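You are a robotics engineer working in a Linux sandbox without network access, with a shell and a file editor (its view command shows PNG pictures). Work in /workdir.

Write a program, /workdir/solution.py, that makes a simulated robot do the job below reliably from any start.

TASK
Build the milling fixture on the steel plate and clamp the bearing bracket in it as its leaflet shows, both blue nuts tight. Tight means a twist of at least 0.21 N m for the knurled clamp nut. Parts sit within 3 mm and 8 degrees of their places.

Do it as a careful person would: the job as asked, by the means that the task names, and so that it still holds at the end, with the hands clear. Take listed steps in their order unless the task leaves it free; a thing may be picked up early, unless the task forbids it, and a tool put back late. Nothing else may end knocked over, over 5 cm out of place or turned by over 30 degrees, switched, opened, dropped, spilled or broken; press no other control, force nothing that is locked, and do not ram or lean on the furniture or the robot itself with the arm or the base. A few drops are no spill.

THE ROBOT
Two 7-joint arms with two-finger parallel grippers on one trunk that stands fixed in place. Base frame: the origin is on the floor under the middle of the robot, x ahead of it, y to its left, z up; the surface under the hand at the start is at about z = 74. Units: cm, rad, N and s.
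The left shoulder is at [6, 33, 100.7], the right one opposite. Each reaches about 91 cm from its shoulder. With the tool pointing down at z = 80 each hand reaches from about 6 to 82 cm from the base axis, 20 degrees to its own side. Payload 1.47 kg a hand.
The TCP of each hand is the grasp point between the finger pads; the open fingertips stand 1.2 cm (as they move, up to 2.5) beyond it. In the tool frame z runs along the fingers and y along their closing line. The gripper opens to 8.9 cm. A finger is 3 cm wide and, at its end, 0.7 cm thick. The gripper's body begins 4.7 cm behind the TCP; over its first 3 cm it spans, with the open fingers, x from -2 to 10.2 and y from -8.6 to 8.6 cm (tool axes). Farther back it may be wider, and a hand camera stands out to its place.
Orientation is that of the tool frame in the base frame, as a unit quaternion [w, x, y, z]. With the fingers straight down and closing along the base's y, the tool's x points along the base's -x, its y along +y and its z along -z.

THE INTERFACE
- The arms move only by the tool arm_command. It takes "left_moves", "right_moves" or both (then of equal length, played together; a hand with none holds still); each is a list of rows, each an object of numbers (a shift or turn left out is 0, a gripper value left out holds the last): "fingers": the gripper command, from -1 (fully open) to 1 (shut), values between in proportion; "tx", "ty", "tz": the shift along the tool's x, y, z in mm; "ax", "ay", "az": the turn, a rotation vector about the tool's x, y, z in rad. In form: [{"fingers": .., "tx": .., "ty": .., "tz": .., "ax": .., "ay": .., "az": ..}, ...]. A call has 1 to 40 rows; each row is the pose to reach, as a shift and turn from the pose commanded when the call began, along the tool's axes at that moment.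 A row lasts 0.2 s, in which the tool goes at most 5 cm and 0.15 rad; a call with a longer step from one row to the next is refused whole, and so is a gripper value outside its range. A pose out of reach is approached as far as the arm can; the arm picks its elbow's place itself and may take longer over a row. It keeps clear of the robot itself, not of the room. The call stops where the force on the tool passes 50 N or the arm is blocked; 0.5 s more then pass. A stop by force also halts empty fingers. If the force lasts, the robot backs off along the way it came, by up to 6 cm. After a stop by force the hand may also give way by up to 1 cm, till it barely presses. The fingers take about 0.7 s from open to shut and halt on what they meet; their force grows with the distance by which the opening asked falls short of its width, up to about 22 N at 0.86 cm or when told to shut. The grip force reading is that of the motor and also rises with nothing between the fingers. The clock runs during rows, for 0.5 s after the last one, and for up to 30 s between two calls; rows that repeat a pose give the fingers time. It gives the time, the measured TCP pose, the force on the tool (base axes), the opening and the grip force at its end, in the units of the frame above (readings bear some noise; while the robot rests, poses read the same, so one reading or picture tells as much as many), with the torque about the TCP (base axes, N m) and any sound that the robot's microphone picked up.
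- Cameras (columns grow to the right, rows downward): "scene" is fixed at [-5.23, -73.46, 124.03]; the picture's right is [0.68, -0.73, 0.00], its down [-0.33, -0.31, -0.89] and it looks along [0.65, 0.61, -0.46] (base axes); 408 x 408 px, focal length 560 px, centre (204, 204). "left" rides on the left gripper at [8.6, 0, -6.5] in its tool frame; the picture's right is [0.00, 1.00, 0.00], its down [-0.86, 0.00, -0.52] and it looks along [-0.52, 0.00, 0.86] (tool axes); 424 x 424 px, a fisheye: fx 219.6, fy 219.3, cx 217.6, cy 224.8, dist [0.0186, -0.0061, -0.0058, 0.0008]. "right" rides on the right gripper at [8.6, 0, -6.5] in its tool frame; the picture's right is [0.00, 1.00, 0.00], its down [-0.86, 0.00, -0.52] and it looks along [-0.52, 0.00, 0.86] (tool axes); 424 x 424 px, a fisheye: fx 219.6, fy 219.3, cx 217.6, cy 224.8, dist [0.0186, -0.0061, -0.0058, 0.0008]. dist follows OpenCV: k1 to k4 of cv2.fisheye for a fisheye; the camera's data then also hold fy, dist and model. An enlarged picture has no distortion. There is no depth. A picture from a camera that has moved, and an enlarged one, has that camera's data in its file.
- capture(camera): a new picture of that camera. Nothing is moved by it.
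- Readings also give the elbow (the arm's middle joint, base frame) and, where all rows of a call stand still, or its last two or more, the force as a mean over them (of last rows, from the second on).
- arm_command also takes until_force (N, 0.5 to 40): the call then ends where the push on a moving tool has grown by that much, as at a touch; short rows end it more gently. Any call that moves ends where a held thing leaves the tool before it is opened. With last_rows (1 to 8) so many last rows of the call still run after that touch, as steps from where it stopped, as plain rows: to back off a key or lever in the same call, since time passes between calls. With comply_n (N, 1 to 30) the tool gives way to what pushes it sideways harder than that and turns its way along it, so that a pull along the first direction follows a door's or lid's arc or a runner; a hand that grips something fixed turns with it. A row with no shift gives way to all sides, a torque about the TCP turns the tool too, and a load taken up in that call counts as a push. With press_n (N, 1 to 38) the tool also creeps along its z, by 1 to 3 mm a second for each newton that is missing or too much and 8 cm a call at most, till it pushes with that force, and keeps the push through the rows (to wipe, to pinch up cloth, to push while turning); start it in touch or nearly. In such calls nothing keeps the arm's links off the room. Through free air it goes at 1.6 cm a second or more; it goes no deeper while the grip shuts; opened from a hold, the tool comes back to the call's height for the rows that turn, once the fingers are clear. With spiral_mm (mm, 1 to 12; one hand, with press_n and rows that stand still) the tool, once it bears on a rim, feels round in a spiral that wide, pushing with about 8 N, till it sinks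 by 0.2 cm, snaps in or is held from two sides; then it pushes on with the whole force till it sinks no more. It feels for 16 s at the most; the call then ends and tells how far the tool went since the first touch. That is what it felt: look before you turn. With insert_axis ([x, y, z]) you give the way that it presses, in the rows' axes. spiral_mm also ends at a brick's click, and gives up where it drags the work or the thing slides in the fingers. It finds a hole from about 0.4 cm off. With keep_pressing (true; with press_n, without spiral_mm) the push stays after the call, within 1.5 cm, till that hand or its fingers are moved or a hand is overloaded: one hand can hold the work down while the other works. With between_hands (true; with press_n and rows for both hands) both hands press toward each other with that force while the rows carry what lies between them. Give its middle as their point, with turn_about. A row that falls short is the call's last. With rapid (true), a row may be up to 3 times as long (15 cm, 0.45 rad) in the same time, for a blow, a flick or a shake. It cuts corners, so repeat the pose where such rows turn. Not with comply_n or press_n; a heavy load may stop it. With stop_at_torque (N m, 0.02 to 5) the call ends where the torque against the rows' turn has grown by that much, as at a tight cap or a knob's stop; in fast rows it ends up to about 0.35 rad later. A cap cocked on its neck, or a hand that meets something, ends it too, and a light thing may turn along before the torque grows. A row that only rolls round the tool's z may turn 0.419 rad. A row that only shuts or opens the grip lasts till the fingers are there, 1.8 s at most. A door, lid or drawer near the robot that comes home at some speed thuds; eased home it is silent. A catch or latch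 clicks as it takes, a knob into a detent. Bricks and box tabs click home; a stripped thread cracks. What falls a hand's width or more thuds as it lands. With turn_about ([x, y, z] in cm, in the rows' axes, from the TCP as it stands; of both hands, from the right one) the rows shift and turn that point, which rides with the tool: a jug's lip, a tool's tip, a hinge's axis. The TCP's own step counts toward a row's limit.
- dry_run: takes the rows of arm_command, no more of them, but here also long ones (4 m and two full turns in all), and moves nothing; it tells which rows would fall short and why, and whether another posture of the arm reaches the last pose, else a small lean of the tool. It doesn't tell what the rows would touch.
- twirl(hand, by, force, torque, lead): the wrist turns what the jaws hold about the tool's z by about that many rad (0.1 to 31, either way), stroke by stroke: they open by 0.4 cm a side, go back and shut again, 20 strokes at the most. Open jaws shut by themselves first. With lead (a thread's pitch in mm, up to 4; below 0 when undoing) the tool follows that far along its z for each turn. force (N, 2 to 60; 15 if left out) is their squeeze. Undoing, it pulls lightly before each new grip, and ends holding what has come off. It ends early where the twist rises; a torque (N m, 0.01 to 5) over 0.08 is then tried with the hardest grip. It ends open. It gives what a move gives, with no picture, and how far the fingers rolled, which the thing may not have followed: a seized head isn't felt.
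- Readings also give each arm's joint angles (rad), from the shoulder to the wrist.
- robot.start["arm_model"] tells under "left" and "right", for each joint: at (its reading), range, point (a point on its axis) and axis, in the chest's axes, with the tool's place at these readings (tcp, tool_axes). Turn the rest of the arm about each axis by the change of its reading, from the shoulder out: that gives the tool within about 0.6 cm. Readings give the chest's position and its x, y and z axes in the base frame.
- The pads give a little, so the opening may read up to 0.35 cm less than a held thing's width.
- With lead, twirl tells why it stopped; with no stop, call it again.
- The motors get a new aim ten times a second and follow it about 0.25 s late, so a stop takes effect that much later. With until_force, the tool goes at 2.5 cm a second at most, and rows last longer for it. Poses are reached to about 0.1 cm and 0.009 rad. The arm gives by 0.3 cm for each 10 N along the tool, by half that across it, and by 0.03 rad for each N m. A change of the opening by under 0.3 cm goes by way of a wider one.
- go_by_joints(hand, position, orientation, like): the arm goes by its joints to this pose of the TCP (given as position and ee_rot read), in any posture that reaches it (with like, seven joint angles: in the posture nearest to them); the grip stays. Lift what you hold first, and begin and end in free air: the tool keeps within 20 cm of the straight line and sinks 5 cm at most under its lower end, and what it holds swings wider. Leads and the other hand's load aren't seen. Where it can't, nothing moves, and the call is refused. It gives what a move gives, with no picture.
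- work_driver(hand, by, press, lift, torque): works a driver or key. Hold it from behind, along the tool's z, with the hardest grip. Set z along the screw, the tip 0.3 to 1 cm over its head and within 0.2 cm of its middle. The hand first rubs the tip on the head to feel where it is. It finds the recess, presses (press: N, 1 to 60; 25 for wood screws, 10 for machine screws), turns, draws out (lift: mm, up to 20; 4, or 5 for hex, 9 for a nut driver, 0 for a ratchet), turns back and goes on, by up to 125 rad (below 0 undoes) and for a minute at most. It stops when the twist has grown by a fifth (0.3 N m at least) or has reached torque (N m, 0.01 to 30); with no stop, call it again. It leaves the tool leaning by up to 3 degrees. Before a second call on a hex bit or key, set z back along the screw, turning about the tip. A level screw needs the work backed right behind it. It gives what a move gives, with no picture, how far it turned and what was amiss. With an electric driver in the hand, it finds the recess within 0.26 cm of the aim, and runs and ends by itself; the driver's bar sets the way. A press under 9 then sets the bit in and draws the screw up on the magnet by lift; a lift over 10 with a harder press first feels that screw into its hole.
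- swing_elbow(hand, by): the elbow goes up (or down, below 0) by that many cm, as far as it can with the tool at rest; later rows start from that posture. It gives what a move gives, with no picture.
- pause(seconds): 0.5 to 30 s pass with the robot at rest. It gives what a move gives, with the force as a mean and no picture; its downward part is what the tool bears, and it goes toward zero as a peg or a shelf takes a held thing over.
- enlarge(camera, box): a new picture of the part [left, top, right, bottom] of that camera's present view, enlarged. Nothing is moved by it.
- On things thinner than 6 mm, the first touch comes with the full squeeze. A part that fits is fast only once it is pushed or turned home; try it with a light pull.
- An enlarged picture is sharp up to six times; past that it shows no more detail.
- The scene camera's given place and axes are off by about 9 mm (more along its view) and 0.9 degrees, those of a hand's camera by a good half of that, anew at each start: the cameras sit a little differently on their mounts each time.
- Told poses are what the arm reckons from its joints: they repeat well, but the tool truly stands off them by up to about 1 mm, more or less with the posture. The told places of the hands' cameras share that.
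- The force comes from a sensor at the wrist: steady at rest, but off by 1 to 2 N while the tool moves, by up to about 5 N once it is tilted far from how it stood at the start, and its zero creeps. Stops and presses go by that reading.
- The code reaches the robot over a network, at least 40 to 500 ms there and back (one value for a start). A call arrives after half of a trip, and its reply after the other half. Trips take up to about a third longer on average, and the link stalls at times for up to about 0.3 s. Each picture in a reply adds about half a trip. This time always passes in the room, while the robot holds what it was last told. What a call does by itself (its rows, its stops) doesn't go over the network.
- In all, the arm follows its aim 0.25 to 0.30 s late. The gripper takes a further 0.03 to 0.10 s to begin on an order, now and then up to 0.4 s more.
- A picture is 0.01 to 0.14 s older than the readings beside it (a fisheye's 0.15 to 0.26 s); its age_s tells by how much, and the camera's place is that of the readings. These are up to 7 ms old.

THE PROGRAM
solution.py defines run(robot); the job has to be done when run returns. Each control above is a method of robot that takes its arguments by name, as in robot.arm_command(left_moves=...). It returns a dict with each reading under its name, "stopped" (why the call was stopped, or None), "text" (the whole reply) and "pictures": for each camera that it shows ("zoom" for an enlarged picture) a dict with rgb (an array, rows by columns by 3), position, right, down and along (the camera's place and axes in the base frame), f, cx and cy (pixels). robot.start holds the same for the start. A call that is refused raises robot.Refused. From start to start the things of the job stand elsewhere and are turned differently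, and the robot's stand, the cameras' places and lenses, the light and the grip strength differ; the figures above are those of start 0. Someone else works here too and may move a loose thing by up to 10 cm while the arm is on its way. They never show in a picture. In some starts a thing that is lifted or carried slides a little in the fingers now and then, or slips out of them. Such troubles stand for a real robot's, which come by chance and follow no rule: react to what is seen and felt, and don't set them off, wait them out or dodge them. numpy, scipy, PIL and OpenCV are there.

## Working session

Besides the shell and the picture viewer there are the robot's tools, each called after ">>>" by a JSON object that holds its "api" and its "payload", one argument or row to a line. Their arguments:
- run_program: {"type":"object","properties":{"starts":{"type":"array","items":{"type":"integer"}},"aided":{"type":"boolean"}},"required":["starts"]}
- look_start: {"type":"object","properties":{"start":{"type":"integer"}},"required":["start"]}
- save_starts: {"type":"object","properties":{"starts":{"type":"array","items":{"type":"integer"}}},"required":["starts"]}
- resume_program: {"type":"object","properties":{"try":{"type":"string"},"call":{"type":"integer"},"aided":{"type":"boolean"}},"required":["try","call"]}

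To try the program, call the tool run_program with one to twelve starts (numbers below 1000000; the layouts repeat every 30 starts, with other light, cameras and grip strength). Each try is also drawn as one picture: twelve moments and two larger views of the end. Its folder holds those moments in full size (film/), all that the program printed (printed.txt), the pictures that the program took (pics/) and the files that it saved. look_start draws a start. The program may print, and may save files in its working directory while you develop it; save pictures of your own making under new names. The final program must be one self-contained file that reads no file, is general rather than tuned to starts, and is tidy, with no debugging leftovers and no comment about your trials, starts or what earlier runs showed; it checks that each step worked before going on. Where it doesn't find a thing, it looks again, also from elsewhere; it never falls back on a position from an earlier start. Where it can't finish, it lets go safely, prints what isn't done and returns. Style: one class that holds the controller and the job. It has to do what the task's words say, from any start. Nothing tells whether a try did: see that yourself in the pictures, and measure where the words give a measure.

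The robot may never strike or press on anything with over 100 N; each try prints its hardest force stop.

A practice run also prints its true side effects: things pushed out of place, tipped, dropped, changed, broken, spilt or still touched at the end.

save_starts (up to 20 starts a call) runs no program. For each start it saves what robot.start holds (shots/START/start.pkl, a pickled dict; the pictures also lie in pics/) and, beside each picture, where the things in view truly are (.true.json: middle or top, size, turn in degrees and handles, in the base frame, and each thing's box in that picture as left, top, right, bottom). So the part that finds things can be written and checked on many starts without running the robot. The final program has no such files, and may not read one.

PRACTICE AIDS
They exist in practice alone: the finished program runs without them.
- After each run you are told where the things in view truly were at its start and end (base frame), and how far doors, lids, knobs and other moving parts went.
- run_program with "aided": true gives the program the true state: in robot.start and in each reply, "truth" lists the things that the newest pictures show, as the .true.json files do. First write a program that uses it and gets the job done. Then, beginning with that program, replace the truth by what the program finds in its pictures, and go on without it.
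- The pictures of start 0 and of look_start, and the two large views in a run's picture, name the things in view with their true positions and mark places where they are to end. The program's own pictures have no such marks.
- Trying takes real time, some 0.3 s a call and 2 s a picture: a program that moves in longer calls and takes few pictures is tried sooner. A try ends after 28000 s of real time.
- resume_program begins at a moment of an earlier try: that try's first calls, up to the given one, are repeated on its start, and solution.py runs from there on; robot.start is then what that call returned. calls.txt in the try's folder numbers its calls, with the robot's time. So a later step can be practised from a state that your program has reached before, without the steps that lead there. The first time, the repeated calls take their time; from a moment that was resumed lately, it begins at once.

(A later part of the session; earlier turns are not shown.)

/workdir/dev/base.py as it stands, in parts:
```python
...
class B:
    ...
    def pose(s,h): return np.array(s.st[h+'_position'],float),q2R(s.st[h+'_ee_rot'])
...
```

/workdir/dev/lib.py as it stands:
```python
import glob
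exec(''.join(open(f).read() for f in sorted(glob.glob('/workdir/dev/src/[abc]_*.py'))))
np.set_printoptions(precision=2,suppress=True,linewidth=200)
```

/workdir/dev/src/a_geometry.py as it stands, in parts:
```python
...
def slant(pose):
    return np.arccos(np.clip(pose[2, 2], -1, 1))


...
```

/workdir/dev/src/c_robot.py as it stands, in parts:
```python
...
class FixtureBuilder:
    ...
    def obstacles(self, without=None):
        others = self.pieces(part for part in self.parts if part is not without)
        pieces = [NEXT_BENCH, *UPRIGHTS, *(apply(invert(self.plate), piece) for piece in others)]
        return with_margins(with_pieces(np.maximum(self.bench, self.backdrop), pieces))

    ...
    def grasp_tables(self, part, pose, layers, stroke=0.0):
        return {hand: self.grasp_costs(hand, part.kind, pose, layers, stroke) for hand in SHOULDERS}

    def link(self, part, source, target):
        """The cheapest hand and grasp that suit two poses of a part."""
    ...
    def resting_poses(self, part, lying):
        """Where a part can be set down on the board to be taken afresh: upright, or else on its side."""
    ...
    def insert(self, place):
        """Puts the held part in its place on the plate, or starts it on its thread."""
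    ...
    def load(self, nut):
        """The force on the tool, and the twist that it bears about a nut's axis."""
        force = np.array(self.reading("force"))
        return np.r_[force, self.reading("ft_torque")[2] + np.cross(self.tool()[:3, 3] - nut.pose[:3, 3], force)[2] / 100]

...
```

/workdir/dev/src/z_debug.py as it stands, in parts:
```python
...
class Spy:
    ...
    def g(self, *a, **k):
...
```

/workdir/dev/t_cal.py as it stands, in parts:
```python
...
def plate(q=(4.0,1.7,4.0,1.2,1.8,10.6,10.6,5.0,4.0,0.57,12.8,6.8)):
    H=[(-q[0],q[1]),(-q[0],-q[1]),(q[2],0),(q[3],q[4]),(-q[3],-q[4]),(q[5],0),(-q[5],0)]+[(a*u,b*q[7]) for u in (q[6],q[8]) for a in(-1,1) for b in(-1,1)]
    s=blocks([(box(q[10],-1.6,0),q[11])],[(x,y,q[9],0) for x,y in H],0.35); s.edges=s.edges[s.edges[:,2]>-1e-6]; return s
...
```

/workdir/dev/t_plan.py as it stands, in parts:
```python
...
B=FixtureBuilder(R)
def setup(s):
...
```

```bash
cd /workdir; python3 -c "
import pickle
for s in (0,12,17):
    st=pickle.load(open('shots/%d/start.pkl'%s,'rb'))
    for h in ('left','right'):
        m=st['arm_model'][h]; print(s,h,m['range'] if 'range' in m else m.keys())
"; python3 - <<'E'
import re,glob,numpy as np
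for f in sorted(glob.glob('/workdir/runs/012*/joints.txt')):
    J={'left':[],'right':[]}
    for l in open(f):
        a=re.findall(r'\[([^\]]*)\]',l); J[l.split()[1]].append(list(map(float,a[1].split())))
    for h in J: print(f[-20:],h,np.min(J[h],0),np.max(J[h],0))
E
grep -h dry: runs/012*/log.txt | cut -c1-260 | grep -v 'c3[23]' | head -20
```

```text
0 left [[-3.05433, 3.05433], [-2.02458, 2.05949], [-3.05433, 3.05433], [-0.05236, 3.15905], [-3.05433, 3.05433], [-1.65806, 3.10669], [-3.05433, 3.05433]]
0 right [[-3.05433, 3.05433], [-2.02458, 2.05949], [-3.05433, 3.05433], [-0.05236, 3.15905], [-3.05433, 3.05433], [-1.65806, 3.10669], [-3.05433, 3.05433]]
12 left [[-3.05433, 3.05433], [-2.02458, 2.05949], [-3.05433, 3.05433], [-0.05236, 3.15905], [-3.05433, 3.05433], [-1.65806, 3.10669], [-3.05433, 3.05433]]
12 right [[-3.05433, 3.05433], [-2.02458, 2.05949], [-3.05433, 3.05433], [-0.05236, 3.15905], [-3.05433, 3.05433], [-1.65806, 3.10669], [-3.05433, 3.05433]]
17 left [[-3.05433, 3.05433], [-2.02458, 2.05949], [-3.05433, 3.05433], [-0.05236, 3.15905], [-3.05433, 3.05433], [-1.65806, 3.10669], [-3.05433, 3.05433]]
17 right [[-3.05433, 3.05433], [-2.02458, 2.05949], [-3.05433, 3.05433], [-0.05236, 3.15905], [-3.05433, 3.05433], [-1.65806, 3.10669], [-3.05433, 3.05433]]
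2_start32/joints.txt left [-0.98 -0.72 -0.77  0.99 -0.71 -0.55 -0.66] [1.18 1.15 0.91 2.73 0.37 1.26 1.15]
2_start32/joints.txt right [-0.49 -0.92 -2.35  1.1  -0.89 -0.57 -2.11] [2.75 0.92 0.6  2.87 0.58 1.23 2.24]
2_start42/joints.txt left [-2.21 -0.7  -1.12  0.77 -1.74 -0.54 -1.2 ] [1.68 1.12 1.84 2.76 0.57 1.26 0.95]
2_start42/joints.txt right [-0.9  -0.9  -2.35  1.04 -0.7  -0.56 -2.49] [2.75 1.38 0.84 2.72 0.93 1.61 1.95]
2_start47/joints.txt left [-1.76 -0.74 -0.94  0.85 -0.9  -0.62 -0.43] [1.32 1.1  1.15 2.74 0.43 1.35 1.11]
2_start47/joints.txt right [-0.51 -0.9  -2.35  1.08 -0.7  -0.56 -0.62] [2.75 0.78 0.63 2.72 0.59 1.19 1.09]
2_start54/joints.txt left [-1.25 -0.42 -0.67  0.71 -0.67 -0.42 -1.14] [0.83 1.21 0.85 2.55 0.24 1.36 1.66]
2_start54/joints.txt right [-0.53 -0.39 -1.15  0.87 -0.43 -0.35 -1.13] [1.34 1.12 0.73 2.54 0.39 1.38 1.64]
[ 785 c437]    dry: right hand would fall short: row 9, 10, 11, 12, 13, 14, 15, 16, 17, 18, 19, 20 (row 9: joint 7 at its end (1 is at the shoulder); short by 0.0 cm and 1.693 rad; another posture of the arm reaches the last pose) J [ 0.73  0.85 -0.23  1.16  0
[ 785 c438]    dry: right hand would fall short: row 10, 11, 12, 13, 14, 15, 16, 17, 18, 19 (row 10: joint 7 at its end (1 is at the shoulder); short by 0.0 cm and 1.693 rad; another posture of the arm reaches the last pose) J [ 0.73  0.85 -0.23  1.16  0.2   1
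[ 785 c439]    dry: right hand would fall short: row 11, 12, 13, 14, 15, 16, 17 (row 11: joint 7 at its end (1 is at the shoulder); short by 0.0 cm and 1.798 rad; another posture of the arm reaches the last pose) J [ 0.73  0.85 -0.23  1.16  0.2   1.15  2.23]
[ 806 c450]    dry: right hand would fall short: row 9, 10, 11, 12, 13, 14, 15, 16, 17, 18, 19 (row 9: joint 7 at its end (1 is at the shoulder); short by 0.0 cm and 1.676 rad; another posture of the arm reaches the last pose) J [ 0.71  0.85 -0.21  1.17  0.18 
[ 806 c451]    dry: right hand would fall short: row 10, 11, 12, 13, 14, 15, 16, 17, 18 (row 10: joint 7 at its end (1 is at the shoulder); short by 0.0 cm and 1.693 rad; another posture of the arm reaches the last pose) J [ 0.71  0.85 -0.21  1.17  0.18  1.14 
[ 806 c452]    dry: right hand would fall short: row 11, 12, 13, 14, 15, 16 (row 11: joint 7 at its end (1 is at the shoulder); short by 0.0 cm and 1.798 rad; another posture of the arm reaches the last pose) J [ 0.71  0.85 -0.21  1.17  0.18  1.14  2.16]
[ 826 c463]    dry: right hand would fall short: row 9, 10, 11, 12, 13, 14, 15, 16, 17, 18, 19 (row 9: joint 7 at its end (1 is at the shoulder); short by 0.0 cm and 1.693 rad; another posture of the arm reaches the last pose) J [ 0.71  0.84 -0.2   1.18  0.17 
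[ 826 c464]    dry: right hand would fall short: row 10, 11, 12, 13, 14, 15, 16, 17, 18 (row 10: joint 7 at its end (1 is at the shoulder); short by 0.0 cm and 1.71 rad; another posture of the arm reaches the last pose) J [ 0.71  0.84 -0.2   1.18  0.17  1.13  
[ 826 c465]    dry: right hand would fall short: row 11, 12, 13, 14, 15, 16 (row 11: joint 7 at its end (1 is at the shoulder); short by 0.0 cm and 1.833 rad; another posture of the arm reaches the last pose) J [ 0.71  0.84 -0.2   1.18  0.17  1.13  2.19]
[ 846 c476]    dry: right hand would fall short: row 9, 10, 11, 12, 13, 14, 15, 16, 17, 18, 19 (row 9: joint 7 at its end (1 is at the shoulder); short by 0.0 cm and 1.728 rad; another posture of the arm reaches the last pose) J [ 0.72  0.84 -0.21  1.18  0.18 
[ 846 c477]    dry: right hand would fall short: row 10, 11, 12, 13, 14, 15, 16, 17, 18 (row 10: joint 7 at its end (1 is at the shoulder); short by 0.0 cm and 1.745 rad; another posture of the arm reaches the last pose) J [ 0.72  0.84 -0.21  1.18  0.18  1.13 
[ 846 c478]    dry: right hand would fall short: row 11, 12, 13, 14, 15, 16 (row 11: joint 7 at its end (1 is at the shoulder); short by 0.0 cm and 1.868 rad; another posture of the arm reaches the last pose) J [ 0.72  0.84 -0.21  1.18  0.18  1.13  2.21]
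[ 866 c489]    dry: right hand would fall short: row 9, 10, 11, 12, 13, 14, 15, 16, 17, 18, 19, 20 (row 9: joint 7 at its end (1 is at the shoulder); short by 0.0 cm and 1.676 rad; another posture of the arm reaches the last pose) J [ 0.72  0.84 -0.21  1.18  0
[ 866 c490]    dry: right hand would fall short: row 10, 11, 12, 13, 14, 15, 16, 17, 18, 19 (row 10: joint 7 at its end (1 is at the shoulder); short by 0.0 cm and 1.693 rad; another posture of the arm reaches the last pose) J [ 0.72  0.84 -0.21  1.18  0.18  1
[ 866 c491]    dry: right hand would fall short: row 11, 12, 13, 14, 15, 16, 17 (row 11: joint 7 at its end (1 is at the shoulder); short by 0.0 cm and 1.78 rad; another posture of the arm reaches the last pose) J [ 0.72  0.84 -0.21  1.18  0.18  1.13  2.23]
[ 884 c502]    dry: right hand would fall short: row 26, 27, 28, 29, 30, 31, 32 (row 26: joint 7 at its end (1 is at the shoulder); short by 0.0 cm and 1.885 rad; another posture of the arm reaches the last pose) J [ 0.25  0.92  0.57  1.17 -0.48  1.18 -2.07]
[ 884 c503]    dry: right hand would fall short: row 28, 29, 30, 31, 32 (row 28: joint 7 at its end (1 is at the shoulder); short by 0.0 cm and 1.728 rad; another posture of the arm reaches the last pose) J [ 0.25  0.92  0.57  1.17 -0.48  1.18 -2.07]
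[ 884 c504]    dry: right hand would fall short: row 29, 30, 31, 32 (row 29: joint 7 at its end (1 is at the shoulder); short by 0.0 cm and 1.885 rad; another posture of the arm reaches the last pose) J [ 0.25  0.92  0.57  1.17 -0.48  1.18 -2.07]
[ 925 c530]    dry: right hand would fall short: row 9, 10, 11, 12, 13, 14, 15, 16, 17, 18, 19, 20 (row 9: joint 7 at its end (1 is at the shoulder); short by 0.0 cm and 1.676 rad; another posture of the arm reaches the last pose) J [ 0.75  0.85 -0.26  1.18  0
[ 925 c531]    dry: right hand would fall short: row 10, 11, 12, 13, 14, 15, 16, 17, 18, 19 (row 10: joint 7 at its end (1 is at the shoulder); short by 0.1 cm and 1.676 rad; another posture of the arm reaches the last pose) J [ 0.75  0.85 -0.26  1.18  0.22  1
```

```bash
cd /workdir/runs; sed -n '/c21[5-9]\]/,/c33[0-9]\]/p' 012_start47/log.txt | cut -c1-300 | head -70
```

```text
[ 320 c218]    shows#24 reach_for pad [71.16 13.33 76.14] T0 0.86   err [0.06 0.03 0.04] trueT0
[ 321 c220]      arm_command {'until_force': 6} -> [71.15 13.33 78.77] F [0.2 0.1 0.1] M [-0.03  0.04  0.01] w 2.89 g 0.0 | None
[ 323 c220] reach_for pad[71.16 13.33 76.14] T0 left cost 0.8 w1.8 tool [71.15 13.29 78.83 -0.27 -0.   -0.  ] rest - => [71.15 13.33 81.34] T180  cpu0.2
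[ 325 c222] !! pick pad[71.16 13.33 76.14] T0 left cost 0.8 w1.8 tool [71.15 13.29 78.83 -0.27 -0.   -0.  ] rest - RAISED the rest pad slipped out of the fingers
[ 325 c224]      arm_command {} -> [71.16 13.34 81.31] F [ 0.1 -0.2 -0.2] M [0.02 0.02 0.01] w 0.0 g 22.1 | stopped in row 1 (left hand): the held thing left the tool; the comman
[ 326 c224] !! search pad RAISED the hand was stopped on its way
[ 326 c224] plan pad [-4.  -1.7  0.1] T0 => pad[74.16  7.73 75.3 ] T0 left cost 1.1 w1.8 tool [73.77  7.84 78.16 -0.27  0.17 -0.  ] rest -  cpu1.0
[ 331 c228]    shows#25 reach_for pad [74.16  7.7  75.31] T0 0.84   err [0.06 0.   0.01] trueT0
[ 332 c230]      arm_command {'until_force': 6} -> [73.76  7.77 78.23] F [ 0.  -0.3 -0.1] M [0.04 0.01 0.02] w 2.89 g 0.0 | None
[ 334 c230] reach_for pad[74.16  7.7  75.31] T0 left cost 1.1 w1.8 tool [73.77  7.84 78.16 -0.27  0.17 -0.  ] rest - => [73.77  7.81 80.67] T170  cpu0.2
[ 336 c232] pick pad[74.16  7.7  75.31] T0 left cost 1.1 w1.8 tool [73.77  7.84 78.16 -0.27  0.17 -0.  ] rest - =>  grip [-0.11  0.    2.95] axis [ 0.17  0.   -0.98] w 1.79 cpu0.2
[ 336 c234]      arm_command {} -> [59.82  1.24 83.83] F [-0.4 -0.5 -1.9] M [ 0.09 -0.04  0.02] w 0.0 g 22.6 | stopped in row 14 (left hand): the held thing left the tool; the comma
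[ 340 c234] !! carry [60.36  1.12 76.9 ] T0 2.0 0.0 RAISED the rest pad slipped out of the fingers
[ 354 c249]    shows#26 identify pad [71.04 13.37 76.12] T0 0.87   err [ 0.04 -0.03  0.02] trueT0
[ 354 c249] identify pad [70.8  13.35 76.2 ] =>   cpu2.4
[ 361 c255]    shows#27 identify pad [61.46  1.14 78.  ] T107 0.12 LOW COLOUR err [-2.24  0.14  1.1 ] trueT0
[ 361 c255] identify pad [60.21  1.25 80.91] =>   cpu2.6
[ 361 c255] search pad =>   cpu5.5
[ 361 c255] plan pad [-4.  -1.7  0.1] T0 => pad[71.04 13.37 76.12] T0 left cost 0.8 w1.8 tool [71.04 13.37 78.82 -0.27  0.    0.  ] rest -  cpu1.4
[ 369 c259]    shows#28 reach_for pad [71.04 13.36 76.12] T0 0.87   err [ 0.04 -0.04  0.02] trueT0
[ 370 c261]      arm_command {'until_force': 6} -> [71.07 13.37 78.85] F [ 0.  -0.3 -0.1] M [0.03 0.   0.01] w 2.89 g 0.1 | None
[ 372 c261] reach_for pad[71.04 13.36 76.12] T0 left cost 0.8 w1.8 tool [71.04 13.37 78.82 -0.27  0.    0.  ] rest - => [71.04 13.36 81.32] T180  cpu0.2
[ 374 c263] pick pad[71.04 13.36 76.12] T0 left cost 0.8 w1.8 tool [71.04 13.37 78.82 -0.27  0.    0.  ] rest - =>  grip [-0.02  0.    2.73] axis [-0.  0. -1.] w 1.79 cpu0.2
[ 378 c265] carry [60.36  1.12 76.9 ] T0 2.0 0.0 => [60.36  1.12 76.9 ] T0 course [60.37  1.13 81.61  0.35  0.   -0.  ] cpu0.1
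[ 378 c266]    shows#29 check_hold pad [60.3   1.08 78.84] T0 0.73   err [ 0.   -0.02  0.04] trueT1
[ 378 c266]    shows#30 check_hold pad [60.3   1.09 78.84] T0 0.73   err [ 0.   -0.01  0.04] trueT1
[ 378 c266] check_hold => 0.05 grip [-0.07  0.01  2.72] axis [ 0.  0. -1.] w 1.79 cpu0.3
[ 378 c267] plate_as_seen => [62.04 -3.01 76.86] T0 shift [ 0.   -0.13  0.06] rot [-0.21  0.01  0.22] cpu0.3
[ 378 c267] aim [60.35  0.99 76.95] T0 => [60.4   1.03 79.67] T180 course [60.4   1.03 79.67  0.35  0.   -0.01] cpu0.0
[ 380 c269]      arm_command {'until_force': 6} -> [60.44  1.04 79.67] F [-0.1 -0.3  0.2] M [0.03 0.02 0.02] w 1.79 g 27.9 | stopped in row 17 (left hand): the force on the tool changed by as muc
[ 387 c272]    shows#31 confirm pad [60.36  1.01 76.92] T0 0.82   err [0.06 0.01 0.02] trueT0
[ 387 c272] confirm pad[60.36  1.12 76.9 ] T0 =>   cpu0.1
[ 387 c272] insert [-4.  -1.7  0.1] T0 =>   cpu0.8
[ 387 c272] advance pad [-4.  -1.7  0.1] T0 => False  cpu7.9
[ 387 c272] saved state 272
[ 431 c312]    shows#32 identify pad [84.    9.28 74.9 ] T90 0.78   err [ 0.1  -0.02  0.  ] trueT90
[ 431 c312] identify pad [83.56  9.1  76.2 ] =>   cpu2.5
[ 431 c312] search pad =>   cpu4.9
[ 431 c312] !! plan pad [4.  0.  0.1] T0 RAISED no rest pad was found that a hand can take
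[ 449 c324]    shows#33 identify pad [83.99  9.29 74.9 ] T90 0.78   err [ 0.09 -0.01  0.  ] trueT90
[ 449 c324] identify pad [83.36  8.89 76.2 ] =>   cpu2.6
[ 449 c324] search pad =>   cpu3.1
[ 449 c324] !! plan pad [4.  0.  0.1] T0 RAISED no rest pad was found that a hand can take
[ 467 c336]    shows#34 identify pad [83.98  9.27 74.9 ] T90 0.79   err [ 0.08 -0.03  0.  ] trueT90
```

View /workdir/runs/012_start47/film.png

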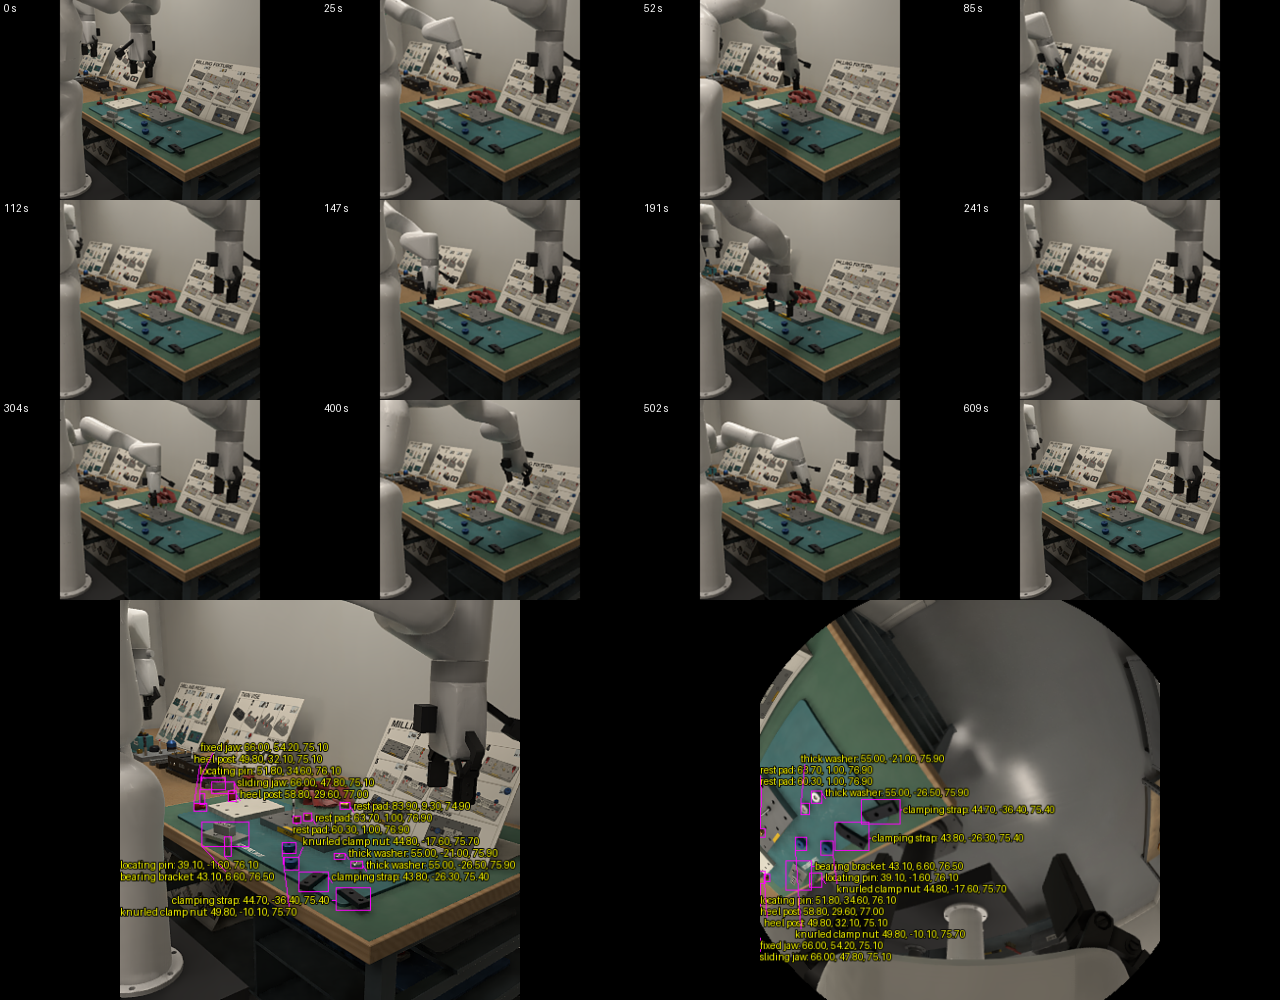

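```bash
cd /workdir/runs; sed -n '/c28[5-9]\]/,/c29[6-9]\]/p' 012_start54/log.txt | cut -c1-300 | head -30; echo ...; sed -n '/c39[3-9]\]/,/c67[0-9]\]/p' 012_start54/log.txt | grep -vE 'saved|advance|aim|insert \[|confirm [a-z]*\[|identify [a-z]* \[.*=>' | cut -c1-250 | head -120
```

```text
[ 423 c285]      arm_command {'until_force': 6} -> [72.3  -9.05 81.07] F [0.4 0.3 0.4] M [-0.04  0.1  -0.06] w 2.0 g 28.3 | stopped in row 10 (left hand): the force on the tool changed by as muc
[ 430 c288] carry [72.13 -8.55 77.76] T0 2.0 0.0 => [72.13 -8.55 77.76] T0 course [72.36 -8.89 81.93 -1.13  0.36 -0.  ] cpu0.1
[ 430 c289]    shows#45 check_hold post [72.13 -8.59 79.83] T1 0.47   err [-0.07 -0.09  0.03] trueT1
[ 430 c289]    shows#46 check_hold post [72.18 -8.67 79.93] T1 0.50   err [-0.02 -0.17  0.13] trueT1
[ 430 c289] check_hold => 0.08 grip [-1.06  0.04  1.85] axis [ 0.36  0.   -0.93] w 2.00 cpu0.3
[ 430 c290] plate_as_seen => [72.01  1.87 76.83] T0 shift [-0.1  -0.18  0.03] rot [-0.03  0.02 -0.61] cpu0.3
[ 430 c290] aim [71.97 -8.73 77.79] T0 => [72.14 -8.99 79.89] T159 course [72.14 -8.99 79.89 -1.13  0.37 -0.  ] cpu0.0
[ 432 c292]      arm_command {'until_force': 6} -> [72.14 -8.89 80.95] F [0.3 0.5 0.1] M [ 0.02  0.12 -0.06] w 2.0 g 27.7 | stopped in row 10 (left hand): the force on the tool changed by as muc
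[ 435 c293]      arm_command {'press_n': 9, 'spiral_mm': 4, 'insert_axis': [-0.3629369412959635, -0.007821606588383934, 0.9317808750522342]} -> [72.12 -8.9  79.89] F [ 0.5 -0.1  0.3] M [ 0.04  0.09 -0.05] w 2.0 g 28.2 | stopped in row 3 (left hand): it sank and bears again, or is held from
[ 435 c293]    ODD {'the left tool went since the first touch': [-0.04, 0.0, -1.04]}
[ 438 c293] feel_in =>   cpu0.0
[ 440 c296]    shows#47 confirm post [71.97 -8.71 77.79] T1 0.68   err [-0.03 -0.11 -0.01] trueT0
...
[ 635 c394]      arm_command {'until_force': 6} -> [ 65.5  -16.16  78.01] F [ 0.2  0.4 -0.1] M [-0.05  0.02  0.02] w 3.15 g 0.1 | None
[ 637 c394] reach_for washer[ 64.9  -15.96  75.9 ] T21 right cost 2.3 w2.1 tool [ 65.62 -16.03  78.03  -0.05  -0.01   0.05] rest - => [ 65.52 -16.22  80.53] T177  cpu0.2
[ 640 c396] pick washer[ 64.9  -15.96  75.9 ] T21 right cost 2.3 w2.1 tool [ 65.62 -16.03  78.03  -0.05  -0.01   0.05] rest - =>  grip [-0.58  0.    2.13] axis [ 0.34  0.   -0.94] w 2.15 cpu0.2
[ 644 c398] carry [72.08  9.45 81.13] T0 1.9 0.0 => [72.08  9.45 81.13] T0 course [71.93  9.35 85.23  0.53  0.35  0.  ] cpu0.2
[ 644 c399]    shows#69 check_hold washer [72.01  9.36 83.01] T0 0.35 LOW  err [-0.09 -0.14 -0.09] trueT21
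[ 644 c399]    shows#70 check_hold washer [72.28  9.51 83.18] T21 0.73   err [0.18 0.01 0.08] trueT21
[ 644 c399] check_hold => 0.54 grip [-0.34  0.01  2.07] axis [-0.01 -0.   -1.  ] w 2.15 cpu0.3
[ 644 c399] !! carry [72.08  9.45 81.13] T0 1.9 0.0 RAISED the arm cannot bring the thick washer there
[ 648 c401] carry [57.11  0.01 75.11] T0 1.5 => [57.11  0.01 75.11] T0 course [57.41  0.18 78.67  0.53 -0.01  0.  ] cpu0.2
[ 648 c403]      arm_command {'until_force': 3} -> [57.43  0.19 77.33] F [0.1 0.  0.2] M [0.   0.01 0.02] w 2.15 g 27.9 | stopped in row 27 (right hand): the force on the tool changed by as mu
[ 657 c405] set_down [57.11  0.01 75.11] T0 =>   cpu0.2
[ 668 c417]    shows#71 identify washer [57.08  0.03 75.11] T0 0.66   err [0.18 0.13 0.01] trueT0
[ 668 c417] search washer =>   cpu1.7
[ 668 c417] plan washer [-7.4   0.    3.82] T0 => washer[ 65.12 -21.43  75.94] T0 right cost 2.4 w2.1 tool [ 65.03 -21.58  78.16   1.05   0.35   0.  ] rest -  cpu2.0
[ 676 c421]    shows#72 reach_for washer [ 65.09 -21.45  75.94] T0 0.54   err [0.09 0.05 0.04] trueT0
[ 677 c423]      arm_command {'until_force': 6} -> [ 65.02 -21.6   78.18] F [ 0.  -0.1 -0.2] M [ 0.04 -0.01  0.03] w 3.15 g 0.0 | None
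[ 679 c423] reach_for washer[ 65.09 -21.45  75.94] T0 right cost 2.4 w2.1 tool [ 65.03 -21.58  78.16   1.05   0.35   0.  ] rest - => [ 65.01 -21.6   80.66] T160  cpu0.2
[ 682 c425] pick washer[ 65.09 -21.45  75.94] T0 right cost 2.4 w2.1 tool [ 65.03 -21.58  78.16   1.05   0.35   0.  ] rest - =>  grip [-0.61  0.    2.16] axis [ 0.34 -0.   -0.94] w 2.27 cpu0.2
[ 685 c427] carry [72.08  9.45 81.13] T0 1.9 0.0 => [72.08  9.45 81.13] T0 course [71.95  9.37 85.27  0.61  0.35 -0.  ] cpu0.2
[ 685 c428]    shows#73 check_hold washer [72.15  9.53 83.12] T0 0.55   err [0.15 0.03 0.12] trueT1
[ 685 c428]    shows#74 check_hold washer [72.25  9.6  83.33] T1 0.62   err [0.25 0.1  0.33] trueT1
[ 685 c428] check_hold => 0.07 grip [-0.53  0.03  2.13] axis [ 0.34 -0.   -0.94] w 2.15 cpu0.3
[ 685 c429] plate_as_seen => [72.15  2.   76.83] T0 shift [ 0.05 -0.05  0.03] rot [-0.06 -0.01  0.19] cpu0.3
[ 687 c431]      arm_command {'until_force': 6} -> [71.92  9.32 83.23] F [-0.7 -0.7  2.7] M [0.   0.03 0.02] w 2.15 g 27.7 | None
[ 693 c434]    shows#75 confirm washer [72.02  9.39 80.64] T0 0.56   err [ 0.12 -0.01 -0.06] trueT0
[ 693 c434] plan washer [7.4  0.   3.82] T0 => washer[57.08  0.03 75.11] T0 right cost 3.3 w2.1 tool [57.64  0.4  77.61  0.58  0.17  0.  ] rest -  cpu1.2
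[ 699 c438]    shows#76 reach_for washer [57.04  0.   75.12] T0 0.78   err [0.14 0.1  0.02] trueT0
[ 700 c440]      arm_command {'until_force': 6} -> [57.61  0.3  77.61] F [0.3 0.1 0. ] M [0.01 0.03 0.03] w 3.15 g 0.1 | None
[ 702 c440] reach_for washer[57.04  0.   75.12] T0 right cost 3.3 w2.1 tool [57.64  0.4  77.61  0.58  0.17  0.  ] rest - => [57.61  0.38 80.12] T170  cpu0.2
[ 705 c442] pick washer[57.04  0.   75.12] T0 right cost 3.3 w2.1 tool [57.64  0.4  77.61  0.58  0.17  0.  ] rest - =>  grip [-1.06  0.    2.34] axis [ 0.18  0.   -0.98] w 2.15 cpu0.2
[ 708 c444] carry [72.12 -5.35 81.13] T0 1.9 0.0 => [72.12 -5.35 81.13] T0 course [72.69 -5.09 85.51  0.44  0.18 -0.  ] cpu0.2
[ 708 c445]    shows#77 check_hold washer [72.12 -5.38 83.02] T0 0.76   err [0.12 0.02 0.02] trueT1
[ 708 c445]    shows#78 check_hold washer [72.17 -5.36 83.08] T0 0.76   err [0.17 0.04 0.08] trueT1
[ 708 c445] check_hold => 0.03 grip [-1.03 -0.01  2.32] axis [ 0.18 -0.   -0.98] w 2.15 cpu0.2
[ 708 c446] plate_as_seen => [72.09  2.01 76.84] T0 shift [-0.02 -0.04  0.03] rot [-0.02  0.03  0.03] cpu0.3
[ 710 c448]      arm_command {'until_force': 6} -> [72.67 -5.13 83.27] F [ 0.1  0.  -0.3] M [0.02 0.01 0.03] w 2.15 g 28.0 | None
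[ 717 c451]    shows#79 confirm washer [72.06 -5.42 80.67] T0 0.68   err [ 0.06  0.08 -0.03] trueT0
[ 717 c451] plan nut [-7.4   0.    5.02] T0 => nut[ 51.14 -15.03  75.11] T4 left cost 1.1 w2.9 tool [ 50.66 -15.02  77.23   0.     0.24  -0.01] rest -  cpu3.8
[ 733 c458]    shows#80 reach_for nut [ 51.   -15.14  75.14] T4 0.68   err [-0.   -0.04  0.14] trueT5
[ 734 c460]      arm_command {'until_force': 6} -> [ 50.52 -15.18  77.23] F [ 0.5 -0.4 -0.3] M [0.07 0.08 0.01] w 3.95 g 0.0 | None
[ 736 c460] reach_for nut[ 51.   -15.14  75.14] T4 left cost 1.1 w2.9 tool [ 50.66 -15.02  77.23   0.     0.24  -0.01] rest - => [ 50.51 -15.11  79.98] T166  cpu0.3
[ 738 c462] pick nut[ 51.   -15.14  75.14] T4 left cost 1.1 w2.9 tool [ 50.66 -15.02  77.23   0.     0.24  -0.01] rest - =>  grip [-0.05  0.    2.15] axis [ 0.18 -0.   -0.98] w 3.00 cpu0.3
[ 743 c464] carry [72.08  9.45 81.83] T0 1.8 1.55 => [72.08  9.45 81.83] T0 course [71.78  9.32 85.75  0.44  0.18  0.  ] cpu0.2
[ 743 c465]    shows#81 check_hold nut [72.08  9.55 83.63] T1 0.71   err [-0.02 -0.05  0.13] trueT2
[ 743 c465]    shows#82 check_hold nut [72.09  9.56 83.65] T1 0.71   err [-0.01 -0.04  0.15] trueT2
[ 743 c465] check_hold => 0.03 grip [-0.02 -0.02  2.14] axis [ 0.17 -0.   -0.99] w 3.00 cpu0.3
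[ 743 c466] plate_as_seen => [71.9   1.91 76.85] T0 shift [-0.21 -0.14  0.05] rot [-0.04  0.01 -0.57] cpu0.4
[ 744 c468]      arm_command {'until_force': 4} -> [71.66  9.19 84.95] F [ 0.7 -0.3  0.5] M [0.16 0.06 0.02] w 3.0 g 28.2 | stopped in row 8 (left hand): the force on the tool changed by as much
[ 747 c469]      arm_command {'press_n': 4, 'insert_axis': [-0.16868427427184957, 0.00524104188229077, 0.9856562012656176], 'stop_at_torque': 0.2} -> [71.8   9.73 84.89] F [0.  2.3 2.9] M [0.11 0.16 0.01] w 3.0 g 28.0 | None
[ 750 c470]      arm_command {'until_force': 7} -> [71.8   9.73 84.89] F [ 1.5  2.1 -0.2] M [0.03 0.1  0.  ] w 3.0 g 28.6 | stopped in row 9 (left hand): the force on the tool changed by as much
[ 752 c470] start_thread nut[71.95  9.36 82.84] T0 => True  cpu0.0
[ 755 c473]    shows#83 confirm nut [71.97  9.3  82.65] T1 0.53   err [-0.03 -0.1   0.05] trueT0
[ 755 c473] plan nut [7.4  0.   5.02] T0 => nut[ 64.83 -25.4   75.71] T0 right cost 1.0 w2.9 tool [ 64.5  -25.4   77.85   0.     0.17   0.  ] rest -  cpu1.8
[ 766 c479]    shows#84 reach_for nut [ 64.82 -25.46  75.71] T0 0.06 LOW COLOUR err [-5.08 -0.06  0.01] trueT0
[ 766 c479] reach_for nut[ 64.83 -25.4   75.71] T0 right cost 1.0 w2.9 tool [ 64.5  -25.4   77.85   0.     0.17   0.  ] rest - =>   cpu0.2
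[ 766 c479] !! pick nut[ 64.83 -25.4   75.71] T0 right cost 1.0 w2.9 tool [ 64.5  -25.4   77.85   0.     0.17   0.  ] rest - RAISED the clamp nut is not as it was
[ 777 c491]    shows#85 identify nut [ 70.01 -25.3   75.71] T0 0.48   err [0.11 0.1  0.01] trueT0
[ 777 c491] search nut =>   cpu2.6
[ 777 c491] plan nut [7.4  0.   5.02] T0 => nut[ 70.01 -25.3   75.71] T0 right cost 0.8 w2.9 tool [ 69.68 -25.3   77.85   0.     0.17   0.  ] rest -  cpu1.7
[ 784 c495]    shows#86 reach_for nut [ 69.99 -25.32  75.74] T0 0.49   err [0.09 0.08 0.04] trueT0
[ 785 c497]      arm_command {'until_force': 6} -> [ 69.68 -25.3   77.92] F [ 0.1 -0.1  0.1] M [0.03 0.02 0.02] w 3.95 g 0.0 | None
[ 787 c497] reach_for nut[ 69.99 -25.32  75.74] T0 right cost 0.8 w2.9 tool [ 69.68 -25.3   77.85   0.     0.17   0.  ] rest - => [ 69.67 -25.32  80.45] T170  cpu0.2
[ 790 c499] pick nut[ 69.99 -25.32  75.74] T0 right cost 0.8 w2.9 tool [ 69.68 -25.3   77.85   0.     0.17   0.  ] rest - =>  grip [-0.06  0.    2.21] axis [ 0.17 -0.   -0.98] w 3.00 cpu0.2
[ 794 c501] carry [72.12 -5.35 81.83] T0 1.8 1.55 => [72.12 -5.35 81.83] T0 course [72.   -5.64 85.79  1.14  0.17  0.  ] cpu0.2
[ 794 c502]    shows#87 check_hold nut [72.24 -5.4  83.58] T1 0.53   err [0.14 0.1  0.08] trueT0
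[ 794 c502]    shows#88 check_hold nut [72.27 -5.33 83.66] T0 0.55   err [0.17 0.17 0.16] trueT0
[ 794 c502] check_hold => 0.1 grip [-0.07  0.11  2.17] axis [ 0.19 -0.   -0.98] w 3.00 cpu0.3
[ 794 c503] plate_as_seen => [72.09  2.02 76.82] T0 shift [-0.02 -0.02  0.01] rot [ 0.02 -0.02 -0.  ] cpu0.4
[ 796 c505]      arm_command {'until_force': 4} -> [71.9  -5.63 84.86] F [ 0.4  0.1 -0.2] M [0.04 0.01 0.02] w 3.0 g 27.7 | stopped in row 6 (right hand): the force on the tool changed by as muc
[ 798 c506]      arm_command {'press_n': 4, 'insert_axis': [-0.18221319293502714, 0.004359119457869501, 0.983249383624508], 'stop_at_torque': 0.2} -> [71.78 -5.31 84.87] F [-4.4 -3.7  3.8] M [0.05 0.08 0.02] w 3.0 g 27.8 | None
[ 801 c507]      arm_command {'until_force': 7} -> [71.79 -5.32 84.87] F [-0.8 -2.7 -4.7] M [ 0.11 -0.06  0.03] w 3.0 g 28.2 | None
[ 804 c507] start_thread nut[72.13 -5.38 82.72] T0 => False  cpu0.0
[ 805 c510]      arm_command {} -> [72.24 -4.8  88.29] F [ 0.2 -0.9 -1.3] M [ 0.11 -0.01  0.03] w 0.0 g 20.3 | stopped in row 4 (right hand): the held thing left the tool; the comma
[ 806 c510] !! carry [72.12 -5.35 81.83] T0 1.8 1.55 RAISED the clamp nut slipped out of the fingers
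[ 817 c522]    shows#89 identify nut [73.28 -8.2  77.76] T86 0.13 LOW COLOUR err [ 1.28 -2.8  -4.84] trueT0
[ 824 c528]    shows#90 identify nut [71.66 -2.84 78.43] T118 0.13 LOW COLOUR err [-0.34  2.56 -4.17] trueT0
[ 830 c534]    shows#91 identify nut [71.73 -5.69 81.01] T31 0.33 LOW  err [-0.27 -0.29 -1.59] trueT0
[ 837 c540]    shows#92 identify nut [72.18 -5.31 82.74] T0 0.54   err [0.18 0.09 0.14] trueT0
[ 837 c540] search nut =>   cpu8.5
[ 837 c540] plan nut [7.4  0.   5.02] T0 => nut[72.18 -5.31 82.74] T0 right cost 0.8 w2.9 tool [71.89 -5.48 84.88  0.53  0.17  0.  ] rest -  cpu1.9
[ 844 c544]    shows#93 reach_for nut [72.19 -5.31 82.77] T0 0.64   err [0.19 0.09 0.17] trueT0
[ 845 c546]      arm_command {'until_force': 6} -> [71.9  -5.5  84.87] F [ 0.1 -0.3  0. ] M [0.05 0.02 0.02] w 4.0 g 0.1 | None
[ 847 c546] reach_for nut[72.19 -5.31 82.77] T0 right cost 0.8 w2.9 tool [71.89 -5.48 84.88  0.53  0.17  0.  ] rest - => [71.91 -5.47 87.48] T170  cpu0.2
[ 850 c548] pick nut[72.19 -5.31 82.77] T0 right cost 0.8 w2.9 tool [71.89 -5.48 84.88  0.53  0.17  0.  ] rest - =>  grip [-0.03  0.    2.13] axis [ 0.18 -0.   -0.98] w 2.75 cpu0.2
[ 850 c550]      arm_command {} -> [72.59 -5.23 91.47] F [-0.3  1.  -0.8] M [-0.1  -0.05  0.01] w 0.0 g 22.7 | stopped in row 5 (right hand): the held thing left the tool; the comma
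[ 851 c550] !! carry [72.12 -5.35 81.83] T0 1.8 1.55 RAISED the clamp nut slipped out of the fingers
[ 866 c566]    shows#94 identify nut [71.22 -5.25 80.41] T30 0.19 LOW  err [-0.48  0.25 -2.19] trueT0
[ 875 c574]    shows#95 identify nut [71.88 -3.16 78.42] T111 0.19 LOW COLOUR err [ 0.18  2.34 -4.18] trueT0
[ 926 c616]    shows#96 identify nut [77.66 -4.57 77.81] T89 0.11 LOW COLOUR err [ 5.96  0.93 -4.79] trueT0
[ 948 c634]      go_by_joints {'hand': 'right', 'position': [45.0, -56.0, 100.0], 'orientation': [0.0, 0.9650925008813304, -0.2619092681495244, 0.0], 'like': [-0.53, 0.1, 0, 1.9, 0, 1.3, 0]} -> [ 45.02 -55.98  99.97] F [ 0.2  0.  -0.1] M [0.01 0.04 0
[ 950 c634] unwind =>   cpu0.0
[ 977 c657]    shows#97 identify nut [71.18 -8.64 78.28] T93 0.18 LOW  err [-0.52 -3.14 -4.32] trueT0
[ 984 c663]    shows#98 identify nut [68.9  -5.48 77.29] T0 0.13 LOW  err [-2.8   0.02 -5.31] trueT0
[ 984 c663] search nut =>   cpu16.6
[ 984 c663] !! plan nut [7.4  0.   5.02] T0 RAISED no clamp nut was found that a hand can take
[1033 c703]    shows#99 identify nut [77.69 -4.15 77.95] T94 0.15 LOW COLOUR err [ 5.99  1.35 -4.65] trueT0
[1078 c741]    shows#100 identify nut [67.88 -2.66 78.27] T92 0.24 LOW COLOUR err [-3.82  2.84 -4.33] trueT0
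[1091 c749]    shows#101 identify nut [71.25 -8.74 78.25] T90 0.20 LOW  err [-0.45 -3.24 -4.35] trueT0
[1091 c749] search nut =>   cpu11.9
[1091 c749] !! plan nut [7.4  0.   5.02] T0 RAISED no clamp nut was found that a hand can take
[1140 c789]    shows#102 identify nut [77.76 -4.25 78.11] T91 0.17 LOW COLOUR err [ 6.06  1.25 -4.49] trueT0
[1162 c807]      go_by_joints {'hand': 'right', 'position': [45.0, -56.0, 100.0], 'orientation': [0.0, 0.9650925008813304, -0.2619092681495244, 0.0], 'like': [-0.53, 0.1, 0, 1.9, 0, 1.3, 0]} -> [ 45.02 -56.02 100.04] F [ 0.4 -0.1  0.1] M [0.02 0.06 0
[1164 c807] unwind =>   cpu0.0
[1191 c830]    shows#103 identify nut [71.21 -8.69 78.28] T93 0.20 LOW  err [-0.49 -3.19 -4.32] trueT0
[1198 c836]    shows#104 identify nut [68.92 -5.35 77.71] T0 0.11 LOW  err [-2.78  0.15 -4.89] trueT0
[1198 c836] search nut =>   cpu12.1
[1198 c836] !! plan nut [7.4  0.   5.02] T0 RAISED no clamp nut was found that a hand can take
[1247 c876]    shows#105 identify nut [77.64 -4.05 77.87] T91 0.12 LOW COLOUR err [ 5.94  1.45 -4.73] trueT0
[1292 c914]    shows#106 identify nut [69.73 -2.59 78.26] T87 0.29 LOW COLOUR err [-1.97  2.91 -4.34] trueT0
[1305 c922]    shows#107 identify nut [71.21 -8.73 78.28] T93 0.20 LOW  err [-0.49 -3.23 -4.32] trueT0
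[1305 c922] search nut =>   cpu11.3
[1305 c922] !! plan nut [7.4  0.   5.02] T0 RAISED no clamp nut was found that a hand can take
[1354 c962]    shows#108 identify nut [77.72 -3.9  77.97] T91 0.17 LOW COLOUR err [ 6.02  1.6  -4.63] trueT0
[1375 c980]      go_by_joints {'hand': 'right', 'position': [45.0, -56.0, 100.0], 'orientation': [0.0, 0.9650925008813304, -0.2619092681495244, 0.0], 'like': [-0.53, 0.1, 0, 1.9, 0, 1.3, 0]} -> [ 45.03 -56.03  99.99] F [ 0.2  0.  -0.1] M [-0.01  0.04
[1377 c980] unwind =>   cpu0.0
[1400 c1001]    shows#109 identify nut [69.7  -2.64 78.26] T87 0.29 LOW COLOUR err [-2.    2.86 -4.34] trueT0
[1414 c1009]    shows#110 identify nut [71.2  -8.71 78.28] T93 0.21 LOW  err [-0.5  -3.21 -4.32] trueT0
[1414 c1009] search nut =>   cpu11.5
[1414 c1009] !! plan nut [7.4  0.   5.02] T0 RAISED no clamp nut was found that a hand can take
[1455 c1044]      go_by_joints {'hand': 'left', 'position': [45.0, 56.0, 100.0], 'orientation': [0.0, 0.9650925008813304, 0.2619092681495244, 0.0], 'like': [-0.53, 0.1, 0, 1.9, 0, 1.3, 0]} -> [ 45.05  56.   100.01] F [ 0.6 -0.3 -0.1] M [0.05 0.12 0.0
```

```bash
cd /workdir/dev
cat truth.py | head -12; cat > t_fail.py <<'E'
import sys; sys.path.insert(0,'/workdir/dev')
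from t_plan import *
def diag(part,goal):
    layers=B.obstacles(part); k=part.kind
    here=B.grasp_tables(part,part.pose,layers); there=B.grasp_tables(part,goal,layers,k.stroke)
    def pitches(t): 
        return {h:sorted(set(int(round(np.degrees(np.arctan2(g[0,2],-g[2,2])))) for g in k.grasps.tools[np.isfinite(t[h].costs)])) for h in t}
    print(k.name,part.pose[:3,3],part.pose[:3,2],'here',pitches(here)); print('  there',pitches(there))
    for lying in (0,1):
        for r in B.resting_poses(part,lying):
            b=B.grasp_tables(part,r,layers); print('  rest',r[:3,3],r[:3,2],'%.1f %.1f'%(B.link(part,here,b).cost,B.link(part,b,there).cost), pitches(b) if V else '')
V=0
if __name__=='__main__':
  for s,name in ((18,'pad'),(21,'pad'),(23,'pad'),(27,'nut')):
    setup(s); print('=====',s)
    for p in B.parts:
        if p.kind.name.endswith(name) and slant(p.pose)>.5: V=s==18; diag(p,B.plate@p.kind.places[-1])
E
python3 t_fail.py | cut -c1-330
```

```text
import json,pickle,numpy as np
def things(s):
    out=[]
    for c in ('scene','right','left'):
        for t in json.load(open(f'/workdir/shots/{s}/pics/000_{c}.true.json'))['things']:
            if not any(o['name']==t['name'] and o['centre']==t['centre'] for o in out): out.append(t)
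    return sorted(out,key=lambda t:t['name'])
if __name__=='__main__':
  for s in range(30):
    T=things(s); d=pickle.load(open(f'/workdir/shots/{s}/start.pkl','rb'))
    p=[t for t in T if t['name']=='fixture plate'][0]
    print(s,len(T),'plate',p['centre'],p['yaw'],'L',d['left_position'],'R',d['right_position'],d['chest position'])
===== 18
rest pad [38.2 16.9 75.3] [ 0.  0. -1.] here {'right': [-180, -170, -160, -150, -140, -130, -120, 140, 150, 160, 170], 'left': [-180, -170, -160, -150, -140, -130, -120, 140, 150, 160, 170]}
  there {'right': [-50, -40, -30, -20, -10, 0, 10, 20, 30, 40, 50, 60], 'left': [-50, -40, -30, -20, -10, 0, 10, 20, 30, 40, 50, 60]}
  rest [49.  -0.  76.1] [0. 0. 1.] inf 0.8 {'right': [-50, -40, -30, -20, -10, 0, 10, 20, 30, 40, 50, 60], 'left': [-50, -40, -30, -20, -10, 0, 10, 20, 30, 40, 50, 60]}
  rest [49.  -0.  75.7] [-1. -0.  0.] inf inf {'right': [-110, -100, -90, -80, -70, -60, -50, -40, -30, 50, 60, 70, 80, 90, 100, 110], 'left': [-110, -100, -90, -80, -70, -60, -50, -40, -30, 50, 60, 70, 80, 90, 100, 110]}
  rest [49.  -0.  75.7] [-0.71 -0.71  0.  ] inf inf {'right': [-120, -110, -100, -90, -80, -70, -60, -50, -40], 'left': [-120, -110, -100, -90, -80, -70, -60, -50, -40, -30, 50, 60, 70, 80, 90, 100, 110, 120, 130]}
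  rest [49.  -0.  75.7] [ 0. -1.  0.] inf inf {'right': [-130, -120, -110, -100, -90, -80, -70, -60, -50, -40, 60, 70, 80, 90, 100, 110, 120, 130], 'left': [-130, -120, -110, -100, -90, -80, -70, -60, -50, -40, 60, 70, 80, 90, 100, 110, 120, 130]}
  rest [49.  -0.  75.7] [ 0.71 -0.71  0.  ] inf inf {'right': [-120, -110, -100, -90, -80, -70, -60, -50, -40, 60, 70, 80, 90, 100, 110, 120], 'left': [60, 70, 80, 90, 100, 110, 120]}
  rest [49.  -0.  75.7] [ 1. -0.  0.] inf inf {'right': [-130, -120, -110, -100, -90, -80, -70, -60, -50, 60, 70, 80, 90, 100, 110, 120, 130, 140, 150], 'left': [-130, -120, -110, -100, -90, -80, -70, -60, -50, 60, 70, 80, 90, 100, 110, 120, 130, 140, 150]}
  rest [49.  -0.  75.7] [0.71 0.71 0.  ] inf inf {'right': [70, 80, 90, 100, 110, 120, 130, 140], 'left': [-130, -120, -110, -100, -90, -80, -70, -60, -50, 70, 80, 90, 100, 110, 120, 130, 140, 150]}
  rest [49.  -0.  75.7] [0. 1. 0.] inf inf {'right': [-120, -110, -100, -90, -80, -70, -60, -50, 50, 60, 70, 80, 90, 100, 110, 120, 130, 140, 150], 'left': [-120, -110, -100, -90, -80, -70, -60, -50, 50, 60, 70, 80, 90, 100, 110, 120, 130, 140, 150]}
  rest [49.  -0.  75.7] [-0.71  0.71  0.  ] inf inf {'right': [-120, -110, -100, -90, -80, -70, -60, -50, 70, 80, 90, 100, 110, 120, 130, 140], 'left': [-120, -110, -100, -90, -80, -70, -60, -50]}
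===== 21
rest pad [63.8 44.9 75.3] [-0.  0. -1.] here {'right': [], 'left': [-180, -170, -160, -150, -140, -130, -120, 140, 150, 160, 170]}
  there {'right': [-50, -40, -30, 30, 40, 50, 60], 'left': [-40, -30, -20, 10, 20, 30, 40, 50, 60]}
  rest [66.  -7.  76.1] [0. 0. 1.] inf 1.9 
  rest [66.  -7.  75.7] [-1. -0.  0.] inf inf 
  rest [66.  -7.  75.7] [-0.71 -0.71  0.  ] inf inf 
  rest [66.  -7.  75.7] [ 0. -1.  0.] inf inf 
  rest [66.  -7.  75.7] [ 0.71 -0.71  0.  ] inf inf 
  rest [66.  -7.  75.7] [ 1. -0.  0.] inf inf 
  rest [66.  -7.  75.7] [0.71 0.71 0.  ] inf inf 
  rest [66.  -7.  75.7] [0. 1. 0.] inf inf 
  rest [66.  -7.  75.7] [-0.71  0.71  0.  ] inf inf 
===== 23
rest pad [70.8 31.6 76.1] [-0. -0. -1.] here {'right': [], 'left': [-180, -170, -160, -150, -140, -130, -120, 140, 150, 160, 170]}
  there {'right': [-50, -40, -30, -20, -10, 0, 10, 20, 30, 40, 50, 60], 'left': [-40, -30, -20, -10, 0, 10, 20, 30, 40, 50, 60]}
  rest [49.  -6.  76.1] [0. 0. 1.] inf 0.8 
  rest [49.  -6.  75.7] [-1. -0.  0.] inf inf 
  rest [49.  -6.  75.7] [-0.71 -0.71  0.  ] inf inf 
  rest [49.  -6.  75.7] [ 0. -1.  0.] inf inf 
  rest [49.  -6.  75.7] [ 0.71 -0.71  0.  ] inf inf 
  rest [49.  -6.  75.7] [ 1. -0.  0.] inf inf 
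  rest [49.  -6.  75.7] [0.71 0.71 0.  ] inf inf 
  rest [49.  -6.  75.7] [0. 1. 0.] inf inf 
  rest [49.  -6.  75.7] [-0.71  0.71  0.  ] inf inf 
===== 27
clamp nut [79.4  2.2 75.4] [-0.03  1.    0.  ] here {'right': [], 'left': []}
  there {'right': [-10, 0, 10, 20, 30, 40, 50, 60], 'left': [-10, 0, 10, 20, 30, 40, 50, 60]}
  rest [52.  -9.  75.7] [0. 0. 1.] inf 0.6 
  rest [52.   -9.   76.24] [-1. -0.  0.] inf 2.8 
  rest [52.   -9.   76.24] [-0.71 -0.71  0.  ] inf 2.5 
  rest [52.   -9.   76.24] [ 0. -1.  0.] inf 2.4 
  rest [52.   -9.   76.24] [ 0.71 -0.71  0.  ] inf 2.4 
  rest [52.   -9.   76.24] [ 1. -0.  0.] inf 2.5 
  rest [52.   -9.   76.24] [0.71 0.71 0.  ] inf 2.4 
  rest [52.   -9.   76.24] [0. 1. 0.] inf 2.4 
  rest [52.   -9.   76.24] [-0.71  0.71  0.  ] inf 2.5 
```

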